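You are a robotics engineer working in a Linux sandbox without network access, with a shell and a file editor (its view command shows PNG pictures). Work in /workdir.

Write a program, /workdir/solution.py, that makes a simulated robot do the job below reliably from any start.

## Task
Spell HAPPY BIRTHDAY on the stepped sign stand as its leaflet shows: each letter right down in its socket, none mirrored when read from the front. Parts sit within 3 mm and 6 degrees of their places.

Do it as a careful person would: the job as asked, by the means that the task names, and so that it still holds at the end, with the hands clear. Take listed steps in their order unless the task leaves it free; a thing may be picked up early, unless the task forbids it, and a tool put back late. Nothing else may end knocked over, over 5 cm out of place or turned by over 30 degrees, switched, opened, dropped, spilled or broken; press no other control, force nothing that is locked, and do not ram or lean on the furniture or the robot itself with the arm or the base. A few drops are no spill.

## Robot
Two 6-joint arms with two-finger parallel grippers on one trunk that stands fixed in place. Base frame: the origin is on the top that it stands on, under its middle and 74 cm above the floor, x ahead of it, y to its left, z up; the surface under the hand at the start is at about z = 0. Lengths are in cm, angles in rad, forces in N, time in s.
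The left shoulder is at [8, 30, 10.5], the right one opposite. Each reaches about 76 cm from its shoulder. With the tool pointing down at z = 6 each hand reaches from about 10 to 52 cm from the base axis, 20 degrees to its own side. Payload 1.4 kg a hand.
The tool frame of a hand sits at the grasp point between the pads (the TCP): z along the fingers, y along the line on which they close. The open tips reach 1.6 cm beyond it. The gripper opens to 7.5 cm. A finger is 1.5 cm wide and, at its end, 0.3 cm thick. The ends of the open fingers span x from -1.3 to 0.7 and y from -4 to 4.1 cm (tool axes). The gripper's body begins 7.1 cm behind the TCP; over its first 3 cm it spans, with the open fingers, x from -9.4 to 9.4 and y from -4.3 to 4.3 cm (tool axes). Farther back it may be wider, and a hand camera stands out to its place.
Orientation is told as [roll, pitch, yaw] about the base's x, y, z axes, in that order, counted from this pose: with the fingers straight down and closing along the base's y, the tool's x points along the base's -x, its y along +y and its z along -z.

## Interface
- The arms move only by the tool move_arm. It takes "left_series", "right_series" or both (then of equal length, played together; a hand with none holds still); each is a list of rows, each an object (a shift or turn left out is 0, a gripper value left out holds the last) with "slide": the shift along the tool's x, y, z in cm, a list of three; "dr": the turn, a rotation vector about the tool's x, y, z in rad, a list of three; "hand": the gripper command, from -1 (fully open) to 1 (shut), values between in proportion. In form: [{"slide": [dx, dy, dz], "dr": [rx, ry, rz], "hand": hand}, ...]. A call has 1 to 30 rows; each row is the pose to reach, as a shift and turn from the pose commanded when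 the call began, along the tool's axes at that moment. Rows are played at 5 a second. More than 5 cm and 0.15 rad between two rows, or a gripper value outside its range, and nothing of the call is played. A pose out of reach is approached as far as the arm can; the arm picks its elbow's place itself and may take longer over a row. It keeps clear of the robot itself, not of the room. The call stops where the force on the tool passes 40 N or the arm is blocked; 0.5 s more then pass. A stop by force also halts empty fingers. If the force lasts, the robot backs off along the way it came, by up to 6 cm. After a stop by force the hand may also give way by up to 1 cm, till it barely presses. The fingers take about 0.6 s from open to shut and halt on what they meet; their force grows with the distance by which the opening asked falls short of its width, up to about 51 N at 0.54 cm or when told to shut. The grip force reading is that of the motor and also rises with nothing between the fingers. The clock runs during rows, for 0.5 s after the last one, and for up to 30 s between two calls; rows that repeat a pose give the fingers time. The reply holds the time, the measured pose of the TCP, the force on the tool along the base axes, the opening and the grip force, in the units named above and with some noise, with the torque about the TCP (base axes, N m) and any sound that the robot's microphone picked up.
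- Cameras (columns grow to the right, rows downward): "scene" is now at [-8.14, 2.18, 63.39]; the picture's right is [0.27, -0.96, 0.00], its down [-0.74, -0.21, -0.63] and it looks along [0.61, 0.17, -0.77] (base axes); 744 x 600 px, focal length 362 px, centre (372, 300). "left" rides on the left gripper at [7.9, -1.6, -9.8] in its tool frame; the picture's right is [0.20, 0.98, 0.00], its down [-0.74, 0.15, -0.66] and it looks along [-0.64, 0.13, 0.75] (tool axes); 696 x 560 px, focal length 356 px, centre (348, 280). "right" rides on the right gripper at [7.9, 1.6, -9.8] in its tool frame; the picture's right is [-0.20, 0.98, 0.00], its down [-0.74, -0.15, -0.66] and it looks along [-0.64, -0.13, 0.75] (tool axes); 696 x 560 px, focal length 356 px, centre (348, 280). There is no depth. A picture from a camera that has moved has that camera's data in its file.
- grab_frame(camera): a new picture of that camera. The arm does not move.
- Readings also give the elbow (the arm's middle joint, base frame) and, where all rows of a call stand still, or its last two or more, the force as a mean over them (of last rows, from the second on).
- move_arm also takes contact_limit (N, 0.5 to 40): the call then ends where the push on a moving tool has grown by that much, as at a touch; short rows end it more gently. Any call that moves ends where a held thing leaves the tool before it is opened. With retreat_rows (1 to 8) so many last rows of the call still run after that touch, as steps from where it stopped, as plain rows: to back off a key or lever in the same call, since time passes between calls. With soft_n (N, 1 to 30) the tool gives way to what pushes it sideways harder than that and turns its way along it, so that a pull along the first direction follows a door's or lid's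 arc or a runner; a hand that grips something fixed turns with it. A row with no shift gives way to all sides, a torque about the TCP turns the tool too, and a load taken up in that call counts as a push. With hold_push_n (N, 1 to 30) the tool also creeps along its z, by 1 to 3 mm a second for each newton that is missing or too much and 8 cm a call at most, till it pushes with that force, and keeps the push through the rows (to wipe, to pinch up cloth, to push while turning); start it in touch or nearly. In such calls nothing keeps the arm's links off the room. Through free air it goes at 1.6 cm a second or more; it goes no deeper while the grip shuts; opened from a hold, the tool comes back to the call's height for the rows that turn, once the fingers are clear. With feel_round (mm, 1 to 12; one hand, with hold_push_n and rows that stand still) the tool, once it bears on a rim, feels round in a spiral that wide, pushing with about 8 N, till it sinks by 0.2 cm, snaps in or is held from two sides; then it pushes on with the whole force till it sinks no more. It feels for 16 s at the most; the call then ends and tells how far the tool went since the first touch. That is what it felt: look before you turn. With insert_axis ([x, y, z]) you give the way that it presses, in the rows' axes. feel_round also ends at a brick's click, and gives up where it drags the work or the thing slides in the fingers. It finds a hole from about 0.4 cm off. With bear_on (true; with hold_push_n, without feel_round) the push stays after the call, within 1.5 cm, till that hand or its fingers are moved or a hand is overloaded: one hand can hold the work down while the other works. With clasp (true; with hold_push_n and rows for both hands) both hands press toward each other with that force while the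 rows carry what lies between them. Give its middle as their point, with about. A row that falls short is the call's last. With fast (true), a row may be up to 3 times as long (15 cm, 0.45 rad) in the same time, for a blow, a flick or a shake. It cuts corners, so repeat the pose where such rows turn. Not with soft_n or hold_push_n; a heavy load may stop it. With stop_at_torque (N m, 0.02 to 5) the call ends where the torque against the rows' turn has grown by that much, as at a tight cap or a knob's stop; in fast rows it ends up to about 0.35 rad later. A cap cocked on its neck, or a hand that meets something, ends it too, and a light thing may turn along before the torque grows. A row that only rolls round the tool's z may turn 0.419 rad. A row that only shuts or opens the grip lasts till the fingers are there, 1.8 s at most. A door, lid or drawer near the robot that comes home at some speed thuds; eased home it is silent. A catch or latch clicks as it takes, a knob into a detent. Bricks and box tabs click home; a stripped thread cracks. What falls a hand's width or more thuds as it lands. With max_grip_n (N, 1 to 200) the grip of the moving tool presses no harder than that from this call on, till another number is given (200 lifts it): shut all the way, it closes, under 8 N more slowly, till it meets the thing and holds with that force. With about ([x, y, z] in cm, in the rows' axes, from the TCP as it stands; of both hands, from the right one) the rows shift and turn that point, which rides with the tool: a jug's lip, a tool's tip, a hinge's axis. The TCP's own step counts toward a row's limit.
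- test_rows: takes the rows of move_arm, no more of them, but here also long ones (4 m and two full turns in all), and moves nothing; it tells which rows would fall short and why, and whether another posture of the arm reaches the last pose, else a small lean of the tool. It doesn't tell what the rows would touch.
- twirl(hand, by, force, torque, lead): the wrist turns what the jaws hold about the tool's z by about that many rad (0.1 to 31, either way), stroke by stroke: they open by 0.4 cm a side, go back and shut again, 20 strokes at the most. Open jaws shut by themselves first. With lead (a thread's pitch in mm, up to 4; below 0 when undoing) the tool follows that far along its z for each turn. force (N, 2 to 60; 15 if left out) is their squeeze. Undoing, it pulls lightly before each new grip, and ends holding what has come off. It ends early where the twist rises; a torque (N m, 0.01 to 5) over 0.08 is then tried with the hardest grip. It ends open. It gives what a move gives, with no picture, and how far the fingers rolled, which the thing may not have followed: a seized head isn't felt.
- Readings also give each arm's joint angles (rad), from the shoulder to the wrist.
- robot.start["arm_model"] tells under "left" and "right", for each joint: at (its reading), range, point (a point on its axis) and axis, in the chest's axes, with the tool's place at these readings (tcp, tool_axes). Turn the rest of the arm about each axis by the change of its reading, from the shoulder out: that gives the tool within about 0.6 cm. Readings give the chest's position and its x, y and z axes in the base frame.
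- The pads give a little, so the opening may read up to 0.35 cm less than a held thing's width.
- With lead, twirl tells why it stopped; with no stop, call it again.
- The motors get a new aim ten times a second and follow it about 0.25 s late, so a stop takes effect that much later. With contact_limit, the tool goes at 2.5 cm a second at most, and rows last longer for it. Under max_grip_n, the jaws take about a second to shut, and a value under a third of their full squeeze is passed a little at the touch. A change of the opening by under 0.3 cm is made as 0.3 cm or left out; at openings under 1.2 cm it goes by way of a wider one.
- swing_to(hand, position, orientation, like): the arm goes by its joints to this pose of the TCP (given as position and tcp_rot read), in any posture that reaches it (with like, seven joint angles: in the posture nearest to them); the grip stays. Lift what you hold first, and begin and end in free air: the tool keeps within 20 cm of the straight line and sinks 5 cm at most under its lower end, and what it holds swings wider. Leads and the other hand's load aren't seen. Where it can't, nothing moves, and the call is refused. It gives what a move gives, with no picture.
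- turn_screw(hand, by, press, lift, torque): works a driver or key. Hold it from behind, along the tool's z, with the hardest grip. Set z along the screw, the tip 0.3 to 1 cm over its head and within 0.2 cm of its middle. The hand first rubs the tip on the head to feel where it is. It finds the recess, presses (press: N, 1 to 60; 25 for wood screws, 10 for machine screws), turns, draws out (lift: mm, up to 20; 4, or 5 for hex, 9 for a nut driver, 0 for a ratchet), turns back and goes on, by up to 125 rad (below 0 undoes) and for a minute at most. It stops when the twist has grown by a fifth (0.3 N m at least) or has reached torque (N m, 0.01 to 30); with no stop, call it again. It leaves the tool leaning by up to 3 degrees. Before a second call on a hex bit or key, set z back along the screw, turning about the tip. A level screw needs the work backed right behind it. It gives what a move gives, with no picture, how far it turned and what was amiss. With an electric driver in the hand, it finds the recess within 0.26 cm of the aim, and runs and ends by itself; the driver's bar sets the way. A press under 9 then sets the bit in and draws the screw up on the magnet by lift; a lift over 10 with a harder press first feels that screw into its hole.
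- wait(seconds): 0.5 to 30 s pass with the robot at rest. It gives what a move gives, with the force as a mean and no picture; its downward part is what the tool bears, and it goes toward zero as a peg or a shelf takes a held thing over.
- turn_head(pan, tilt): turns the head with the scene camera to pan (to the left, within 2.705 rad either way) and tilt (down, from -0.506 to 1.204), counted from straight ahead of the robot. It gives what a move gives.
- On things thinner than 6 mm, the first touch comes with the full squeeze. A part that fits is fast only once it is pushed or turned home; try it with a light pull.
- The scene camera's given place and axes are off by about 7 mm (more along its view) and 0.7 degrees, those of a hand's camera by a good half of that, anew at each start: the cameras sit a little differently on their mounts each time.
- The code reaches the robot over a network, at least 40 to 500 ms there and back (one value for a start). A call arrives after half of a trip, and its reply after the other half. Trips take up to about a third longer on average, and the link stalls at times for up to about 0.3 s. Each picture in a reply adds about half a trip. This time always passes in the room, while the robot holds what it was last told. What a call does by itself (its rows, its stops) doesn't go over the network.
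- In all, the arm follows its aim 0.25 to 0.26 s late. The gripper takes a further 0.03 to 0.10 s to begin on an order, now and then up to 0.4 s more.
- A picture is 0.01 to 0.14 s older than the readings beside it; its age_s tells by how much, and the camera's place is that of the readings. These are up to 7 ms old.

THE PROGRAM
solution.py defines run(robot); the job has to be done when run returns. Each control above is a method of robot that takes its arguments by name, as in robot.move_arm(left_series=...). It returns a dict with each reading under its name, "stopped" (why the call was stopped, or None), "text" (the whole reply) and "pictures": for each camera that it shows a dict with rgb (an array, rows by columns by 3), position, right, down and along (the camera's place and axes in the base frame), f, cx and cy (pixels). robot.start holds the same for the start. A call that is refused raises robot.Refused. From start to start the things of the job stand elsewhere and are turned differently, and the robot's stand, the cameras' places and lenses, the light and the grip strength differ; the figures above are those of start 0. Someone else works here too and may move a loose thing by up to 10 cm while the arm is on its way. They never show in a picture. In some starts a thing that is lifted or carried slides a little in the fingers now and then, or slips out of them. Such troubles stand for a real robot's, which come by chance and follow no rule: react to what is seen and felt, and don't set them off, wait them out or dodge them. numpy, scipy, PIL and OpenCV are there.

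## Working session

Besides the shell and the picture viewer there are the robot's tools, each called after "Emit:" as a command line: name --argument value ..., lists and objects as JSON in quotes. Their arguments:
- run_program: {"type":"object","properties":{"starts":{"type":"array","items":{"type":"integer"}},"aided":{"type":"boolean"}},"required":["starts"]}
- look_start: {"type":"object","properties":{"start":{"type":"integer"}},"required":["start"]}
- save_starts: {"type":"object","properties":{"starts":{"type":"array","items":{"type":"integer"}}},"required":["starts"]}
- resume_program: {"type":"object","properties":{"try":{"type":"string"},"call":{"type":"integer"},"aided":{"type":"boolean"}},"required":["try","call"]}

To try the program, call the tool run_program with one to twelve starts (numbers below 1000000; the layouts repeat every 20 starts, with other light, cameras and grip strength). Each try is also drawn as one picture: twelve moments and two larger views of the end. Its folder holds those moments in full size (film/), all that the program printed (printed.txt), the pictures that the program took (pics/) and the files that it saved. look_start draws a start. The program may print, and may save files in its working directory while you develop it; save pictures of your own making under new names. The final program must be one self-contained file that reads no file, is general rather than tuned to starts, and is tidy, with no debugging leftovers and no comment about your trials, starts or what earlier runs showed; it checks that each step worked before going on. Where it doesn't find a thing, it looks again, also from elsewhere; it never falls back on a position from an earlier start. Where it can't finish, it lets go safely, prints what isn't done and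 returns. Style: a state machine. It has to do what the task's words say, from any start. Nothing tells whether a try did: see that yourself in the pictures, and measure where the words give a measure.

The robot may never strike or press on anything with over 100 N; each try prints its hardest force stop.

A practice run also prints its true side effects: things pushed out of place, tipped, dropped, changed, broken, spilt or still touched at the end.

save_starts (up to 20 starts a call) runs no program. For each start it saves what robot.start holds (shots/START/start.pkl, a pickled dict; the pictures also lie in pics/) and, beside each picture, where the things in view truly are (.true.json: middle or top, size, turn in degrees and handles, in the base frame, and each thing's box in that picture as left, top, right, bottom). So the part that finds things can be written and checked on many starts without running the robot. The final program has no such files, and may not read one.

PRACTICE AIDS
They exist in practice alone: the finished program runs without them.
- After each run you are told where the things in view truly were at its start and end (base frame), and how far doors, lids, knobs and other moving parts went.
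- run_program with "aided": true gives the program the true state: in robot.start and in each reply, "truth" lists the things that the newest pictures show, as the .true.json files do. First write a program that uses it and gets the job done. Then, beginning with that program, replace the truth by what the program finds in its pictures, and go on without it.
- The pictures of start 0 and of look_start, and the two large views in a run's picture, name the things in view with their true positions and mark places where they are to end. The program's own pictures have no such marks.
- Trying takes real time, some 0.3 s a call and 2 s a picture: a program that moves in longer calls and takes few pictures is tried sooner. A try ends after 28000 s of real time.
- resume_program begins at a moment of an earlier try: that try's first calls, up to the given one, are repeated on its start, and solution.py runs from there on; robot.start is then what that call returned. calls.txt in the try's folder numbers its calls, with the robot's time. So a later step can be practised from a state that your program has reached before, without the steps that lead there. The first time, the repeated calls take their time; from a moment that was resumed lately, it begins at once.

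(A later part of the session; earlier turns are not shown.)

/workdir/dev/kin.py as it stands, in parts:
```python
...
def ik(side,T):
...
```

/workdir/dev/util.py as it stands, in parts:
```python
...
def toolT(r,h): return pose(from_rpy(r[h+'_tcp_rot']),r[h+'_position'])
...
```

```bash
cd /workdir/dev; python3 - <<'E'
from util import *
np.set_printoptions(precision=1)
L=pickle.load(open(sorted(glob.glob('../runs/*/log.pkl'))[-1],'rb'))
q0=ik('left',L[0]['cmd']['left'])
for l in L:
    if l['tag'][0]=='stair' and l['tag'][1]%4: continue
    T=toolT(l['r'],'left'); q=ik('left',T); qc=ik('left',l['cmd']['left'])
    print(*l['tag'],(q-q0)*1000 if l['tag'][0] in('stair','wait') else '','err',(q-qc)*1000,(T[:3,3]-l['cmd']['left'][:3,3])*10)
E
```

```text
start  err [-2.1 -6.1  6.1 -1.1  1.6  7.9] [-1.2  1.4  0.3]
stair 0 [-2.1 -6.1  6.1 -1.1  1.6  7.9] err [-2.1 -6.1  6.1 -1.1  1.6  7.9] [-1.2  1.4  0.3]
stair 4 [-0.2 -2.2  0.8  1.2  3.4  7.7] err [-4.2 -6.2  4.8 -2.8 -0.6  3.7] [-0.3  1.4  0.7]
stair 8 [6.4 1.4 0.2 1.9 7.2 8.6] err [-1.6 -6.6  8.2 -6.1 -0.8  0.6] [-0.4  0.6 -0.1]
stair 12 [  7.3   9.8 -10.3  10.8   6.4  10.3] err [-4.7 -2.2  1.7 -1.2 -5.6 -1.7] [0.1 0.6 0.2]
stair 16 [14.8  8.9 -9.8 10.5 12.1 15.8] err [-1.2 -7.1  6.2 -5.5 -3.9 -0.2] [-0.4 -0.1  0.5]
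stair 20 [ 15.5  16.2 -14.5  16.3  13.8  15.2] err [-4.5 -3.8  5.5 -3.7 -6.2 -4.8] [-0.1  0.6 -0.3]
stair 24 [ 19.9  19.5 -18.6  21.2  18.5  16.9] err [-4.1 -4.5  5.4 -2.8 -5.5 -7.1] [-0.2  0.7 -0.1]
stair 20 [ 18.1  19.2 -18.7  20.7  16.7  17.2] err [-1.9 -0.8  1.3  0.7 -3.3 -2.8] [-0.3  0.3 -0.1]
stair 16 [ 18.5  19.6 -19.1  21.1  17.7  17.6] err [ 2.5  3.6 -3.1  5.1  1.7  1.6] [-0.7 -0.3 -0.3]
stair 12 [ 15.4  18.7 -17.9  19.5  13.8  14.7] err [ 3.4  6.7 -5.9  7.5  1.8  2.7] [-0.7 -0.6 -0.5]
stair 8 [ 13.3  13.4 -10.4  10.9  13.5  13.6] err [ 5.3  5.4 -2.4  2.9  5.5  5.6] [-0.5 -0.7 -1. ]
stair 4 [ 8.4  5.2 -1.7  3.1  5.8  6.1] err [ 4.4  1.2  2.3 -0.9  1.8  2.1] [-0.8 -0.9 -0.9]
stair 0 [1.8 4.2 0.2 3.3 2.1 3.3] err [1.8 4.2 0.2 3.3 2.1 3.3] [-0.9  0.1 -1.3]
stair -4 [-0.4  1.8  1.5 -1.6  2.5  2.2] err [ 3.6  5.8 -2.5  2.4  6.5  6.2] [-0.1 -0.1 -1.1]
stair -8 [-4.7 -5.   7.9 -9.5 -3.7 -1.4] err [ 3.3  3.  -0.1 -1.5  4.3  6.6] [ 0.  -0.5 -0.8]
stair -12 [-7.6 -4.3  7.5 -9.2 -3.9 -4.3] err [ 4.4  7.7 -4.5  2.8  8.1  7.7] [ 0.2 -0.3 -1.1]
stair -16 [-15.8  -9.4  12.   -8.2 -16.2 -19.2] err [ 0.2  6.6 -4.   7.8 -0.2 -3.2] [-0.6  0.2 -1. ]
stair -20 [-19.1 -11.2  16.3 -17.2 -14.6 -20.2] err [ 0.9  8.8 -3.7  2.8  5.4 -0.2] [ 0.6  0.4 -1.7]
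stair -24 [-20.4 -22.6  24.3 -25.6 -21.8 -22.9] err [ 3.6  1.4  0.3 -1.6  2.2  1.1] [-0.  -0.9 -0.5]
stair -20 [-23.7 -23.7  25.6 -25.5 -21.9 -24.1] err [-3.7 -3.7  5.6 -5.5 -1.9 -4.1] [ 0.4  0.8 -0.3]
stair -16 [-20.8 -16.8  16.8 -15.1 -21.  -23.2] err [-4.8 -0.8  0.8  0.9 -5.  -7.2] [0.2 0.8 0. ]
stair -12 [-16.7 -16.6  16.4 -17.3 -16.7 -18.7] err [-4.7 -4.6  4.4 -5.3 -4.7 -6.7] [0.7 0.6 0.3]
stair -8 [-14.1 -15.1  15.7 -16.4 -17.4 -18.4] err [ -6.1  -7.1   7.7  -8.4  -9.4 -10.4] [0.6 0.3 0.2]
stair -4 [-5.4 -6.2  8.4 -5.7 -5.  -3.6] err [-1.4 -2.2  4.4 -1.7 -1.   0.4] [-0.5  0.5 -0.5]
stair 0 [-3.6 -6.6  8.9 -5.8 -5.1 -3.8] err [-3.6 -6.6  8.9 -5.8 -5.1 -3.8] [-0.5  0.6 -0.3]
wait 0 [-3.6 -5.3  7.4 -5.5 -5.1 -3.9] err [-3.6 -5.3  7.4 -5.5 -5.1 -3.9] [-0.2  0.5 -0.3]
wait 1 [-3.8 -5.   7.  -5.4 -5.1 -4. ] err [-3.8 -5.   7.  -5.4 -5.1 -4. ] [-0.1  0.5 -0.3]
wait 2 [-3.5 -4.8  6.8 -5.5 -5.1 -3.7] err [-3.5 -4.8  6.8 -5.5 -5.1 -3.7] [-0.1  0.4 -0.3]
jump 0  err [-1.8 -0.2 -6.8  0.6  0.8 -3.5] [1.8 0.1 1.8]
dither 0  err [-0.3 -0.5  3.5 -3.2 -0.9 -1.3] [-0.  -0.  -0.7]
jump 1  err [-3.3 -7.6  9.8  2.1  0.7  4.8] [-2.4  2.4 -0.2]
dither 1  err [-2.  -2.5  8.1 -3.5 -0.7 -1.3] [-0.7  1.  -1.3]
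jump 2  err [ 4.6  4.6  8.9 -5.8 -0.6  1.8] [-1.  -1.4 -3.7]
dither 2  err [-0.   1.2 -1.   0.3 -1.1 -0.1] [ 0.1 -0.2 -0.1]
jump 3  err [-3.3 -4.9 -6.  -2.5  1.8 -4.1] [2.5 0.4 2.8]
dither 3  err [-2.7 -3.   1.5  1.7 -0.6  2.8] [-0.6  1.   0.5]
jump 4  err [-3.8  7.2  2.8 10.4 -4.   1.9] [-2.6  1.8 -3.1]
dither 4  err [-2.1  1.1  0.7  0.2  0.6 -1.4] [ 0.2  0.8 -0.5]
jump 5  err [ 2.4  8.  -8.7  1.1 -3.4 -5.7] [ 1.6 -2.  -0.2]
dither 5  err [ 0.4  2.2 -4.4  7.5 -0.2 -1.6] [-0.7  0.1  0.5]
jump 6  err [-5.   2.5 -3.7 -0.5  5.6 -5.6] [2.1 1.9 0.1]
dither 6  err [-1.1  0.3 -2.9  3.3 -1.5 -2.7] [0.  0.1 0.6]
jump 7  err [-1.9 -1.2  0.8  5.6 -5.2  1.7] [-1.6  0.4  0.1]
dither 7  err [0.8 0.4 1.3 2.1 3.4 3.7] [-0.7  0.6 -0.4]
jump 8  err [-3.7 -8.8  0.6  2.8  2.7  5.6] [-0.4  1.9  2.6]
dither 8  err [-0.6 -0.3  1.7 -1.9  0.6 -1.1] [ 0.2  0.2 -0.3]
jump 9  err [ 4.9  5.8  0.2 -5.3  7.2  5.9] [ 0.9 -0.8 -1.8]
dither 9  err [ 3.1  1.1 -0.9  3.9  2.7  1.3] [-0.9 -0.2 -0.1]
jump 10  err [-2.5  2.8 -2.8  4.3 -3.9 -0.8] [-0.2  0.2 -0.2]
dither 10  err [ 2.3 -1.8  2.4 -1.1  3.6  6.6] [-0.6  0.  -0.1]
jump 11  err [-0.4 -9.2  7.2  4.3  7.4  2. ] [-2.1  2.6  1.1]
dither 11  err [ 0.2 -2.2  6.3 -2.7  0.1  0.9] [-0.9  0.4 -0.9]
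down 0.2  err [6.8 0.8 4.8 1.1 3.7 1.6] [-1.9 -0.9 -1.4]
down 0.6000000000000001  err [ 8.   0.9 -3.6  3.6  5.1  6.7] [-0.9 -1.6  0.7]
down 1.0000000000000002  err [ 6.2  1.9 -6.   7.2  4.2  4.6] [-0.9 -1.1  1. ]
down 1.4000000000000001  err [ 4.8  0.4 -1.1  4.5  3.8  5. ] [-1.3 -0.5  0.2]
down 1.8000000000000003  err [ 4.6  1.2 -6.   6.8  4.6  5.1] [-0.6 -0.6  1.2]
down 2.2000000000000006  err [  2.9   0.7 -11.4   9.4   3.9   4. ] [ 0.3 -0.5  2.7]
down 2.6000000000000005  err [ 3.   1.  -7.5  8.9  3.3  5.5] [-0.6 -0.3  1.6]
```

```bash
cd /workdir/dev; python3 - <<'E'
from util import *
g=lambda im,k=0.6:(255*(im/255.)**k).astype(np.uint8)
d=pickle.load(open('../shots/7/start.pkl','rb')); a=d['pictures']['left']['rgb'][:,:,::-1]
A=[cv2.resize(g(a[205:305,170:270]),None,fx=5,fy=5,interpolation=cv2.INTER_CUBIC),cv2.resize(g(a[235:335,400:500]),None,fx=5,fy=5,interpolation=cv2.INTER_CUBIC)]
L=[l for l in pickle.load(open('../runs/005_start8/log.pkl','rb')) if l['cam']=='left']
b=L[1]['pic']['rgb'][:,:,::-1]
A.append(cv2.resize(g(b[200:533,170:503]),(500,500),interpolation=cv2.INTER_CUBIC))
L=[l for l in pickle.load(open('../runs/007_start3/log.pkl','rb')) if l['tag']==('stand',)]
B=[cv2.resize(L[55]['pic']['rgb'][15:140,215:340,::-1],None,fx=4,fy=4,interpolation=cv2.INTER_CUBIC),cv2.resize(L[50]['pic']['rgb'][0:125,80:205,::-1],None,fx=4,fy=4,interpolation=cv2.INTER_CUBIC),cv2.resize(L[40]['pic']['rgb'][110:235,130:255,::-1],None,fx=4,fy=4,interpolation=cv2.INTER_CUBIC)]
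cv2.imwrite('../view/a.jpg',np.vstack([np.hstack(A),np.hstack(B)]))
E
```

```text
(no output)
```

View /workdir/view/a.jpg

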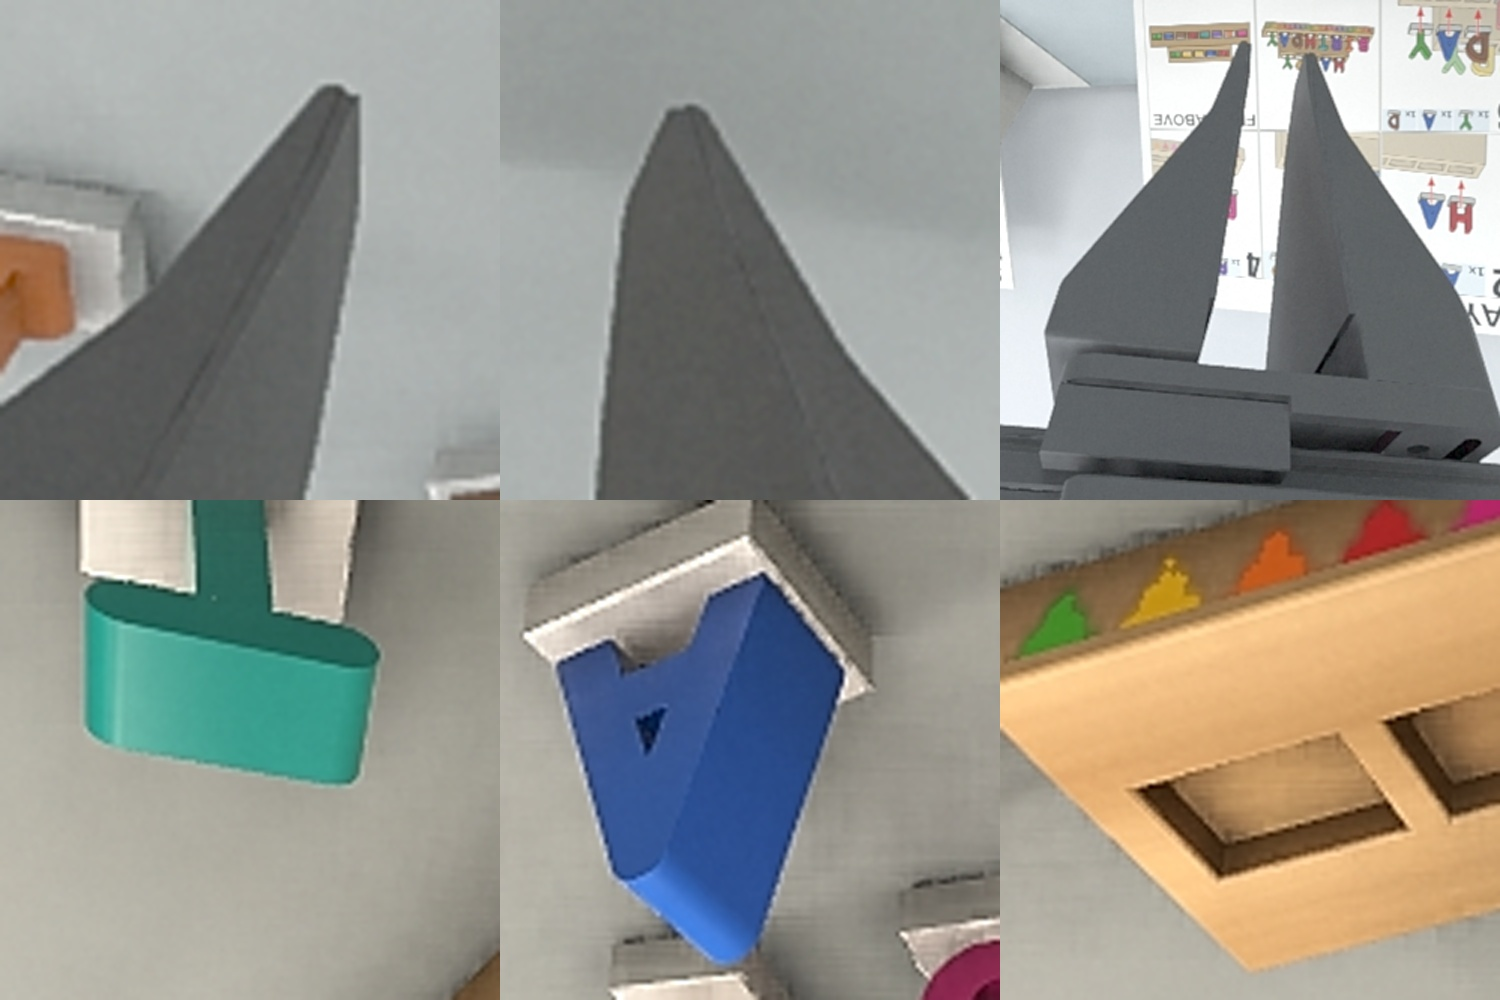

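```bash
cd /workdir; ls; ls dev runs; cat dev/kin.py; cat dev/exp_base.py
```

```text
dev
pics
runs
shots
solution.py
start0
view
dev:
D.pkl
ba.py
col.py
err.py
exp1.py
exp2.py
exp3.py
exp_base.py
kin.py
mine.py
poses.pkl
poses.py
standfit.py
t1.py
util.py

runs:
002_start1
003_start0
004_start1
005_start8
007_start10
007_start15
007_start3
008_start9
009_start9
import numpy as np, math
from scipy.spatial.transform import Rotation as Rot
DOWN = np.diag([-1.0, 1.0, -1.0])
def rv(v): return Rot.from_rotvec(v).as_matrix()
def lg(R): return Rot.from_matrix(R).as_rotvec()
def rx(a): c,s=math.cos(a),math.sin(a); return np.array([[1,0,0],[0,c,-s],[0,s,c]])
def ry(a): c,s=math.cos(a),math.sin(a); return np.array([[c,0,s],[0,1,0],[-s,0,c]])
def rz(a): c,s=math.cos(a),math.sin(a); return np.array([[c,-s,0],[s,c,0],[0,0,1]])
def pose(R,p):
    T=np.eye(4); T[:3,:3]=R; T[:3,3]=p; return T
def inv(T): return pose(T[:3,:3].T,-T[:3,:3].T@T[:3,3])
def from_rpy(r): return rz(r[2])@ry(r[1])@rx(r[0])@DOWN
def to_rpy(R): return Rot.from_matrix(R@DOWN).as_euler('xyz')
def ortho(R):
    u,_,v=np.linalg.svd(R); return u@v
J=[0,1,3,4,5,6]
class Kin:
    def __init__(s,start,side):
        m=start['arm_model'][side]; c=np.array(start['chest position'])
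        c=np.array([0,0,10.5])
        s.at=np.array(m['at'])[J]; s.rng=np.array(m['range'])[J]
        s.pt=np.array(m['point'])[J]+c; ax=np.array(m['axis'])[J]; s.ax=ax/np.linalg.norm(ax,axis=1)[:,None]
        s.T0=pose(ortho(np.array(m['tool_axes']).T),np.array(m['tcp'])+c)
    def fk(s,q,full=False):
        T=np.eye(4); A=[];P=[]
        for i in range(6):
            A.append(T[:3,:3]@s.ax[i]); P.append(T[:3,:3]@s.pt[i]+T[:3,3])
            R=rv(s.ax[i]*(q[i]-s.at[i])); T=T@pose(R,s.pt[i]-R@s.pt[i])
        T=T@s.T0
        return (T,np.array(A),np.array(P)) if full else T
# closed form
UP,FORE,FOFF,LINK,TZ,TX=26.4,24.5,6.0,7.4,16.63,4.4
FL=math.hypot(FORE,FOFF); FA=math.atan2(FOFF,FORE)
SIGN={'left':1.0,'right':-1.0}
LO=np.array([-2.583,-1.536,0.035,-1.536,0.035,-2.059]); HI=np.array([3.019,2.059,3.054,1.536,3.107,2.059])
def ik(side,T):
    s=SIGN[side]; R=T[:3,:3]; z=R[:,2]; x=R[:,0]
    W=T[:3,3]-TZ*z-TX*x-np.array([6,30*s,10.5])
    az=math.atan2(W[1],W[0]); e=np.array([math.cos(az),math.sin(az),0]); n=np.array([-e[1],e[0],0])
    phi=math.atan2(-z[2],z@e)
    r=W@e-2-LINK*math.cos(phi); h=W[2]+LINK*math.sin(phi)
    D=math.hypot(r,h)
    c=(D*D-UP*UP-FL*FL)/(2*UP*FL)
    if abs(c)>=1: return None
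    b=math.acos(c)
    q2=math.atan2(r,h)-math.atan2(FL*math.sin(b),UP+FL*c)
    q3=b+FA
    q4=phi-q2-q3+math.pi/2
    yaw=math.asin(z@n)
    a=e*math.sin(phi)+np.array([0,0,math.cos(phi)])
    x0=-a; y0=np.cross(z,x0)
    roll=math.atan2(x@y0,x@x0)
    return np.array([-s*az,q2,q3,q4,math.pi/2+s*yaw,-s*roll])
def margin(side,T):
    q=ik(side,T)
    if q is None: return -1
    return min((q-LO).min(),(HI-q).min(),q[2]-FA)
def fk(side,q):
    s=SIGN[side]; az=-s*q[0]; e=np.array([math.cos(az),math.sin(az),0]); n=np.array([-e[1],e[0],0]); u=np.array([0,0,1.])
    p=np.array([6,30*s,10.5])+2*e+UP*(e*math.sin(q[1])+u*math.cos(q[1]))
    a=q[1]+q[2]-FA; p=p+FL*(e*math.sin(a)+u*math.cos(a))
    phi=q[1]+q[2]+q[3]-math.pi/2; d=e*math.cos(phi)-u*math.sin(phi); W=p+LINK*d
    yaw=s*(q[4]-math.pi/2); z=d*math.cos(yaw)+n*math.sin(yaw)
    x0=-(e*math.sin(phi)+u*math.cos(phi)); y0=np.cross(z,x0); r=-s*q[5]
    x=x0*math.cos(r)+y0*math.sin(r)
    return pose(np.array([x,np.cross(z,x),z]).T,W+TZ*z+TX*x)
CAM={'left':pose(ortho(np.array([[0.202,-0.738,-0.643],[0.979,0.154,0.132],[0.002,-0.657,0.754]])),[7.87,-1.59,-9.8]),
     'right':pose(ortho(np.array([[-0.203,-0.739,-0.643],[0.979,-0.152,-0.135],[0.002,-0.657,0.754]])),[7.87,1.59,-9.8])}
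import pickle, time
class Ex:
    def __init__(s,robot):
        s.robot=robot; s.r=robot.start; s.log=[]; s.cmd={h:s.meas(h) for h in SIGN}; s.n=0
    def meas(s,h): return pose(from_rpy(s.r[h+'_tcp_rot']),s.r[h+'_position'])
    def keep(s,r):
        s.r=r
        if r['stopped']: print('STOP',r['stopped'])
        for k in r:
            if 'reach' in k: print(k,r[k])
    def swing(s,h,T):
        q=ik(h,T)
        s.keep(s.robot.swing_to(hand=h,position=T[:3,3].tolist(),orientation=to_rpy(T[:3,:3]).tolist(),like=np.insert(q,2,0).tolist())); s.cmd[h]=T
    def rows(s,h,Ts,hand=None,**kw):
        for i in range(0,len(Ts),30):
            rows=[]
            for T in Ts[i:i+30]:
                D=inv(s.cmd[h])@T; row={'slide':D[:3,3].tolist(),'dr':lg(D[:3,:3]).tolist()}
                if hand is not None: row['hand']=hand
                rows.append(row)
            s.keep(s.robot.move_arm(**{h+'_series':rows},**kw)); s.cmd[h]=T
            if s.r['stopped']: s.cmd[h]=s.meas(h); return
    def line(s,h,T,step=3.0,hand=None,hold=0,**kw):
        A=s.cmd[h]; w=lg(A[:3,:3].T@T[:3,:3]); d=T[:3,3]-A[:3,3]
        n=max(1,int(np.ceil(max(np.linalg.norm(d)/step,np.linalg.norm(w)/0.12))))
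        s.rows(h,[pose(A[:3,:3]@rv(w*t),A[:3,3]+d*t) for t in np.arange(1,n+1)/n]+[T]*hold,hand,**kw)
    def joint(s,h,T,hand=None):
        a=ik(h,s.cmd[h]); b=ik(h,T)
        for n in range(1,200):
            Ts=[fk(h,a+(b-a)*t) for t in np.arange(0,n+1)/n]
            if all(np.linalg.norm(x[:3,3]-y[:3,3])<4 and np.linalg.norm(lg(x[:3,:3].T@y[:3,:3]))<0.14 for x,y in zip(Ts,Ts[1:])): break
        s.rows(h,Ts[1:],hand)
    def shot(s,cam,tag=''):
        r=s.robot.grab_frame(camera=cam); p=r['pictures'][cam]
        s.log.append(dict(cam=cam,tag=tag,pic=p,truth=r.get('truth'),cmd=dict(s.cmd),r={k:v for k,v in s.r.items() if k not in('pictures',)},keys=list(r.keys())))
        return r
    def note(s,tag):
        s.log.append(dict(cam=None,tag=tag,cmd=dict(s.cmd),r={k:v for k,v in s.r.items() if k not in('pictures',)}))
    def save(s): pickle.dump(s.log,open('log.pkl','wb'))
def look_pose(h,cpos,target,rolls=np.arange(-180,180,10),minz=9,prefer=0):
    al=np.array(target,float)-cpos; al/=np.linalg.norm(al)
    r=np.cross(al,[0,0,1.]); r/=np.linalg.norm(r); dn=np.cross(al,r)
    best=None
    for a in rolls:
        C=pose(np.array([r,dn,al]).T@rz(math.radians(a)),cpos); T=C@inv(CAM[h]); m=margin(h,T)
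        if m>0.08 and T[2,3]>minz:
            sc=min(m,0.3)-0.002*abs((a-180+180)%360-180)
            if best is None or sc>best[0]: best=(sc,T)
    return None if best is None else best[1]
```

```bash
cd /workdir; cat dev/standfit.py; cat dev/util.py; cat dev/err.py
```

```text
from util import *
from scipy.optimize import least_squares
def table(rgb):
    a=rgb[::4,::4].reshape(-1,3).astype(np.float32); mx=a.max(1); mn=a.min(1)
    m=((mx-mn)<0.25*mx)&(mx>80)&(mx<215)
    return np.median(a[m],0)
class Pic:
    def __init__(s,p,white):
        s.f,s.cx,s.cy=p['f'],p['cx']-0.5,p['cy']-0.5; s.C=camT(p); s.raw=p['rgb']
        s.img=cv2.GaussianBlur(p['rgb'].astype(np.float32)/white.astype(np.float32),(0,0),0.7)
        hsv=cv2.cvtColor(cv2.GaussianBlur(s.img,(0,0),0.7),cv2.COLOR_RGB2HSV); h,sat,v=cv2.split(hsv)
        s.wood=((h>23.5)&(h<37)&(sat>0.27)&(sat<0.72)).astype(np.float32)
    def pr(s,Y): return np.stack([s.f*Y[:,0]/Y[:,2]+s.cx,s.f*Y[:,1]/Y[:,2]+s.cy],-1)
D0=dict(L1=16.6,L2=10.6,y0=-5.8,y1=1.4,y2=5.8,h1=2.2,h2=6.8,pitch=3.95,sx=1.7,sy=1.1,c1=-3.0,c2=3.6)
def edges(D,step=0.5):
    E=[]  # a,b,n1 (own face),n2, kind
    def rect(x0,x1,y0,y1,z,hole):
        c=[(x0,y0),(x1,y0),(x1,y1),(x0,y1)]; ns=[(0,-1,0),(1,0,0),(0,1,0),(-1,0,0)]
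        for i in range(4):
            n=np.array(ns[i],float)
            E.append(((*c[i],z),(*c[(i+1)%4],z),(0,0,1),-n if hole else n,1 if hole else 0))
    rect(-D['L1'],D['L1'],D['y0'],D['y1'],D['h1'],0); rect(-D['L2'],D['L2'],D['y1'],D['y2'],D['h2'],0)
    for n,c,z in((8,D['c1'],D['h1']),(5,D['c2'],D['h2'])):
        for i in range(n):
            x=(i-(n-1)/2)*D['pitch']; rect(x-D['sx'],x+D['sx'],c-D['sy'],c+D['sy'],z,1)
    for L,ya,yb,h in((D['L1'],D['y0'],D['y1'],D['h1']),(D['L2'],D['y1'],D['y2'],D['h2'])):
        for sx in(-1,1):
            for y,sy in((ya,-1),(yb,1)): E.append(((sx*L,y,0),(sx*L,y,h),(sx,0,0),(0,sy,0),2))
            E.append(((sx*L,ya,0),(sx*L,yb,0),(sx,0,0),(0,0,-1),2))
    E.append(((-D['L1'],D['y0'],0),(D['L1'],D['y0'],0),(0,-1,0),(0,0,-1),2))
    return E
CNT=[max(2,int(np.linalg.norm(np.subtract(e[0],e[1]))/0.5)) for e in edges(D0)]
def points(D):
    X=[];T=[];N1=[];N2=[];K=[]
    for (a,b,n1,n2,k),n in zip(edges(D),CNT):
        a=np.array(a,float);b=np.array(b,float); t=(np.arange(n)+1)/(n+1)
        X.append(a+t[:,None]*(b-a)); T+=[(b-a)/np.linalg.norm(b-a)]*n; N1+=[n1]*n; N2+=[n2]*n; K+=[k]*n
    return np.vstack(X),np.array(T),np.array(N1,float),np.array(N2,float),np.array(K)
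def hit(X,c,lo,hi):
    d=c-X; d=np.where(abs(d)<1e-9,1e-9,d); a=(lo-X)/d; b=(hi-X)/d
    return np.maximum(np.minimum(a,b).max(1),0)<np.minimum(np.maximum(a,b).min(1),1)
def measure(p,M,D,pts,reach):
    X,T,N1,N2,K=pts; c=inv(M)[:3,3]; v=c-X; v/=np.linalg.norm(v,axis=1)[:,None]
    f1=(N1*v).sum(1); f2=(N2*v).sum(1)
    ok=np.where(K==2,f1*f2<0,f1>0.1)
    e=0.02
    ok&=~hit(X,c,np.array([-D['L1'],D['y0'],0])+e,np.array([D['L1'],D['y1'],D['h1']])-e)&~hit(X,c,np.array([-D['L2'],D['y1'],0])+e,np.array([D['L2'],D['y2'],D['h2']])-e)
    ok&=~((abs(X[:,1]-D['y1'])<0.01)&(abs(X[:,0])<D['L2']+0.1)&(X[:,2]<D['h1']+0.1))
    Y=X@M[:3,:3].T+M[:3,3]; ok&=Y[:,2]>3; Y[:,2]=np.maximum(Y[:,2],1); uv=p.pr(Y); H,W=p.wood.shape
    ok&=(uv[:,0]>3)&(uv[:,0]<W-4)&(uv[:,1]>3)&(uv[:,1]<H-4)
    i=np.nonzero(ok)[0]
    if len(i)==0: return i,np.zeros((0,2)),np.zeros((0,2)),0
    uv=uv[i]; t=p.pr((X[i]+0.01*T[i])@M[:3,:3].T+M[:3,3])-uv; n=t[:,::-1]*[1,-1]; n/=np.linalg.norm(n,axis=1)[:,None]
    own=np.where((f1>0)[:,None],N2,N1)[i]
    o=p.pr((X[i]+0.01*own)@M[:3,:3].T+M[:3,3])-uv; n*=np.sign((o*n).sum(1))[:,None]
    off=np.arange(-reach-3,reach+3.1,1.0); S=(uv[:,None]+off[None,:,None]*n[:,None]).astype(np.float32)
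    P=cv2.remap(p.img,S[...,0],S[...,1],cv2.INTER_LINEAR,borderMode=cv2.BORDER_REPLICATE); Wd=cv2.remap(p.wood,S[...,0],S[...,1],cv2.INTER_LINEAR)
    G=P[:,4:-2]-P[:,2:-4]; lum=G.mean(2); g=np.sqrt((G*G).mean(2))
    win,wout=Wd[:,:-6],Wd[:,6:]
    sil=((f1*f2<0)&(K!=1))[i][:,None]
    gate=np.where(sil,win*np.where(wout<0.5,1,0.5*(lum<0)),win*wout*(lum<0))
    peak=np.zeros(g.shape,bool); peak[:,1:-1]=(g[:,1:-1]>=g[:,:-2])&(g[:,1:-1]>g[:,2:])
    o=off[3:-3]; sc=np.minimum(g,0.2)*gate*peak*np.exp(-0.5*(o/(0.7*reach))**2)*(g>0.03)
    k=sc.argmax(1); r=np.arange(len(k)); good=sc[r,k]>0.01; k=np.clip(k,1,len(o)-2)
    a,b,cc=g[r,k-1],g[r,k],g[r,k+1]; d=o[k]+0.5*(a-cc)/np.minimum(a-2*b+cc,-1e-6)
    return i[good],(uv+d[:,None]*n)[good],n[good],len(i)
def step(p,M,X,uv,n,scale,its=3):
    for _ in range(its):
        Y=X@M[:3,:3].T+M[:3,3]; r=((p.pr(Y)-uv)*n).sum(1)
        g=np.column_stack([n*p.f/Y[:,2:],-(n*Y[:,:2]).sum(1)*p.f/Y[:,2]**2])
        Jm=np.hstack([g,np.cross(Y,g)]); w=1/(1+(r/scale)**2)**2/scale**2
        Hh=Jm.T@(Jm*w[:,None]); dx=-np.linalg.solve(Hh+np.diag([1]*3+[300]*3),Jm.T@(w*r))
        M=pose(rv(dx[3:]),dx[:3])@M
    return M,r,Hh
def fit(p,M,D,pts,sched=(24,16,10,6,4,3,3)):
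    for reach in sched:
        i,uv,n,tot=measure(p,M,D,pts,reach)
        if len(i)<20: return M,0,None
        M,r,Hh=step(p,M,pts[0][i],uv,n,max(reach/2.5,0.7) if reach>3 else 0.7)
    return M,(abs(r)<0.8).sum(),(i,uv,n,r,tot,Hh)
def search(p,M,D,pts):
    best=None
    for dx in (0,-0.06,0.06):
        for dy in (0,-0.06,0.06):
            r=fit(p,pose(rv([dx,dy,0]),[0,0,0])@M,D,pts)
            if best is None or r[1]>best[1]: best=r
    return best
def draw(p,M,res,pts):
    im=p.raw[:,:,::-1].copy()
    if res is not None:
        uv=p.pr(pts[0][res[0]]@M[:3,:3].T+M[:3,3])
        for q,r in zip(uv,res[3]): cv2.circle(im,tuple((q*16).astype(int)),16,(0,255,0) if abs(r)<0.8 else (0,0,255),-1,cv2.LINE_AA,4)
    return im
if __name__=='__main__':
    L=pickle.load(open('../runs/007_start3/log.pkl','rb')); S=[l for l in L if l['tag']==('stand',)]
    def guess(D):
        a=lambda s,y,z,k: (s*D[k],D[y],D[z] if z else 0)
        return [(25,[a(1,'y0','h1','L1'),a(-1,'y0','h1','L1'),a(1,'y1','h1','L1'),a(-1,'y1','h1','L1'),a(1,'y0',0,'L1'),a(-1,'y0',0,'L1'),a(1,'y1','h2','L2'),a(-1,'y1','h2','L2'),a(-1,'y2','h2','L2'),(3.5*D['pitch']+D['sx'],D['c1']-D['sy'],D['h1']),(3.5*D['pitch']+D['sx'],D['c1']+D['sy'],D['h1'])],
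          [(92,132),(588,145),(130,213),(550,222),(100,117),(577,131),(193,261),(489,260),(466,304),(120,161),(132,190)]),
          (30,[a(-1,'y0','h1','L1'),a(-1,'y1','h1','L1'),a(1,'y1','h2','L2'),a(-1,'y1','h2','L2'),a(1,'y2','h2','L2'),a(-1,'y2','h2','L2'),a(1,'y1','h1','L2'),a(-1,'y1','h1','L2'),(2*D['pitch']+D['sx'],D['c2']-D['sy'],D['h2']),(-2*D['pitch']-D['sx'],D['c2']-D['sy'],D['h2'])],
          [(591,48),(532,135),(125,171),(470,180),(152,224),(444,224),(134,115),(457,130),(150,189),(451,194)])]
    keys=['L2','y1','h1','pitch','c1','c2','sy']
    t=S[0]['truth'][0]; W=pose(rz(math.radians(t['yaw'])),np.array(t['centre'])*[1,1,0])
    def f(x):
        D=dict(D0,**dict(zip(keys,x))); out=[]
        for j,(i,X,uv) in enumerate(guess(D)):
            d=x[len(keys)+6*j:][:6]; C=inv(W)@camT(S[i]['pic'])@pose(rv(d[3:]),d[:3]); out.append((proj(S[i]['pic'],C,np.array(X))-uv).ravel())
        return np.concatenate(out)
    r=least_squares(f,[D0[k] for k in keys]+[0]*12); print(dict(zip(keys,r.x.round(2))),r.x[len(keys):],r.fun.std())
import pickle,cv2,numpy as np,glob,json
from kin import *
np.set_printoptions(precision=3,suppress=True,linewidth=200)
def camT(p): return pose(ortho(np.array([p['right'],p['down'],p['along']]).T),p['position'])
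def toolT(r,h): return pose(from_rpy(r[h+'_tcp_rot']),r[h+'_position'])
def proj(p,C,X):
    Y=(X-C[:3,3])@C[:3,:3]; return np.stack([p['f']*Y[...,0]/Y[...,2]+p['cx']-0.5,p['f']*Y[...,1]/Y[...,2]+p['cy']-0.5],-1)
def rect(p,C,T,ax,ur,vr,w,s=30,grid=1,gam=0.6):
    u,v=np.meshgrid(np.arange(ur[0],ur[1],1/s),np.arange(vr[0],vr[1],1/s))
    X=np.zeros(u.shape+(3,)); X[...,ax[0]]=u; X[...,ax[1]]=v; X[...,3-ax[0]-ax[1]]=w
    uv=proj(p,C,X@T[:3,:3].T+T[:3,3]).astype(np.float32)
    im=cv2.remap(p['rgb'][:,:,::-1].copy(),uv[...,0],uv[...,1],cv2.INTER_CUBIC); im=(255*(im/255.)**gam).astype(np.uint8)
    if grid:
      o=im.copy()
      for a in np.arange(np.ceil(ur[0]),ur[1],grid):
        x=int(round((a-ur[0])*s)); cv2.line(o,(x,0),(x,o.shape[0]),(0,0,255) if a%5==0 else (0,200,0),1); cv2.putText(im,'%g'%a,(x-8,12),0,0.4,(255,0,0),1)
      for a in np.arange(np.ceil(vr[0]),vr[1],grid):
        x=int(round((a-vr[0])*s)); cv2.line(o,(0,x),(o.shape[1],x),(0,0,255) if a%5==0 else (0,200,0),1); cv2.putText(im,'%g'%a,(0,x+4),0,0.4,(255,0,0),1)
      im=cv2.addWeighted(im,0.7,o,0.3,0)
    return im
from util import *
from scipy.optimize import least_squares
O=pickle.load(open('poses.pkl','rb'))
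def grav(h,q):
    # rough gravity moments (kg*cm) on the six joints
    m=[(1.5,0.5),(1.0,1.5),(0.5,3),(1.0,4)]
    T=fk(h,q); A=[];P=[]
    def pts(q):
        T=fk(h,q); R=T[:3,:3]; W=T[:3,3]-TZ*R[:,2]-TX*R[:,0]
        ze=26.4*math.cos(q[1]); z5=ze+FL*math.cos(q[1]+q[2]-FA)
        return 1.4*ze/2+1.0*(ze+z5)/2+0.4*z5+0.8*(W[2]-10.5)+0.7*((W+8*R[:,2]+0.5*R[:,0])[2]-10.5)
    return np.array([-(pts(q+1e-4*np.eye(6)[i])-pts(q))/1e-4 for i in range(6)])*0.098
def dpose(A,B): D=inv(A)@B; return np.r_[D[:3,3],lg(D[:3,:3])]
if __name__=='__main__':
  for run in sorted(set(o['run'] for o in O)):
    for h in SIGN:
        V=[o for o in O if o['run']==run and o['h']==h]
        for o in V: o['qq']=ik(h,o['T']); o['g']=grav(h,o['qq']); o['s']=np.sign(o['q']-o['pq'])
        e=np.array([dpose(o['C'],o['W']@inv(o['M'])) for o in V])
        print(run[8:20],h,len(V),'raw rms',np.sqrt((e**2).mean(0))*[1,1,1,57,57,57])
        for mode in (0,1,2):
            def f(x,show=False):
                r=[]
                for o in V:
                    q=o['qq']+x[:6]+(mode>=1)*x[15:21]*o['g']+(mode>=2)*x[21:27]*o['s']
                    T=fk(h,q)@inv(o['T'])@o['C']@pose(rv(x[9:12]),x[6:9]); W=o['W']@pose(rz(x[14]),[x[12],x[13],0])
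                    r.append(dpose(T,W@inv(o['M']))*[1,1,1,57,57,57])
                if show: return np.array(r)
                return np.r_[np.ravel(r)/0.1,x[:6]/0.05,x[6:9]/0.3,x[9:12]/0.006,x[12:14]/0.05,x[14]/0.005,x[15:]/0.05]
            r=least_squares(f,np.zeros(27),loss='soft_l1',x_scale=0.01); x=r.x
            print('  mode',mode,'rms',np.sqrt((f(x,True)**2).mean(0)).round(2),'off',(x[:6]*57).round(1),'cam',x[6:9].round(2),(x[9:12]*57).round(1),'g',(x[15:21]*57).round(2),'b',(x[21:]*57).round(2))
```

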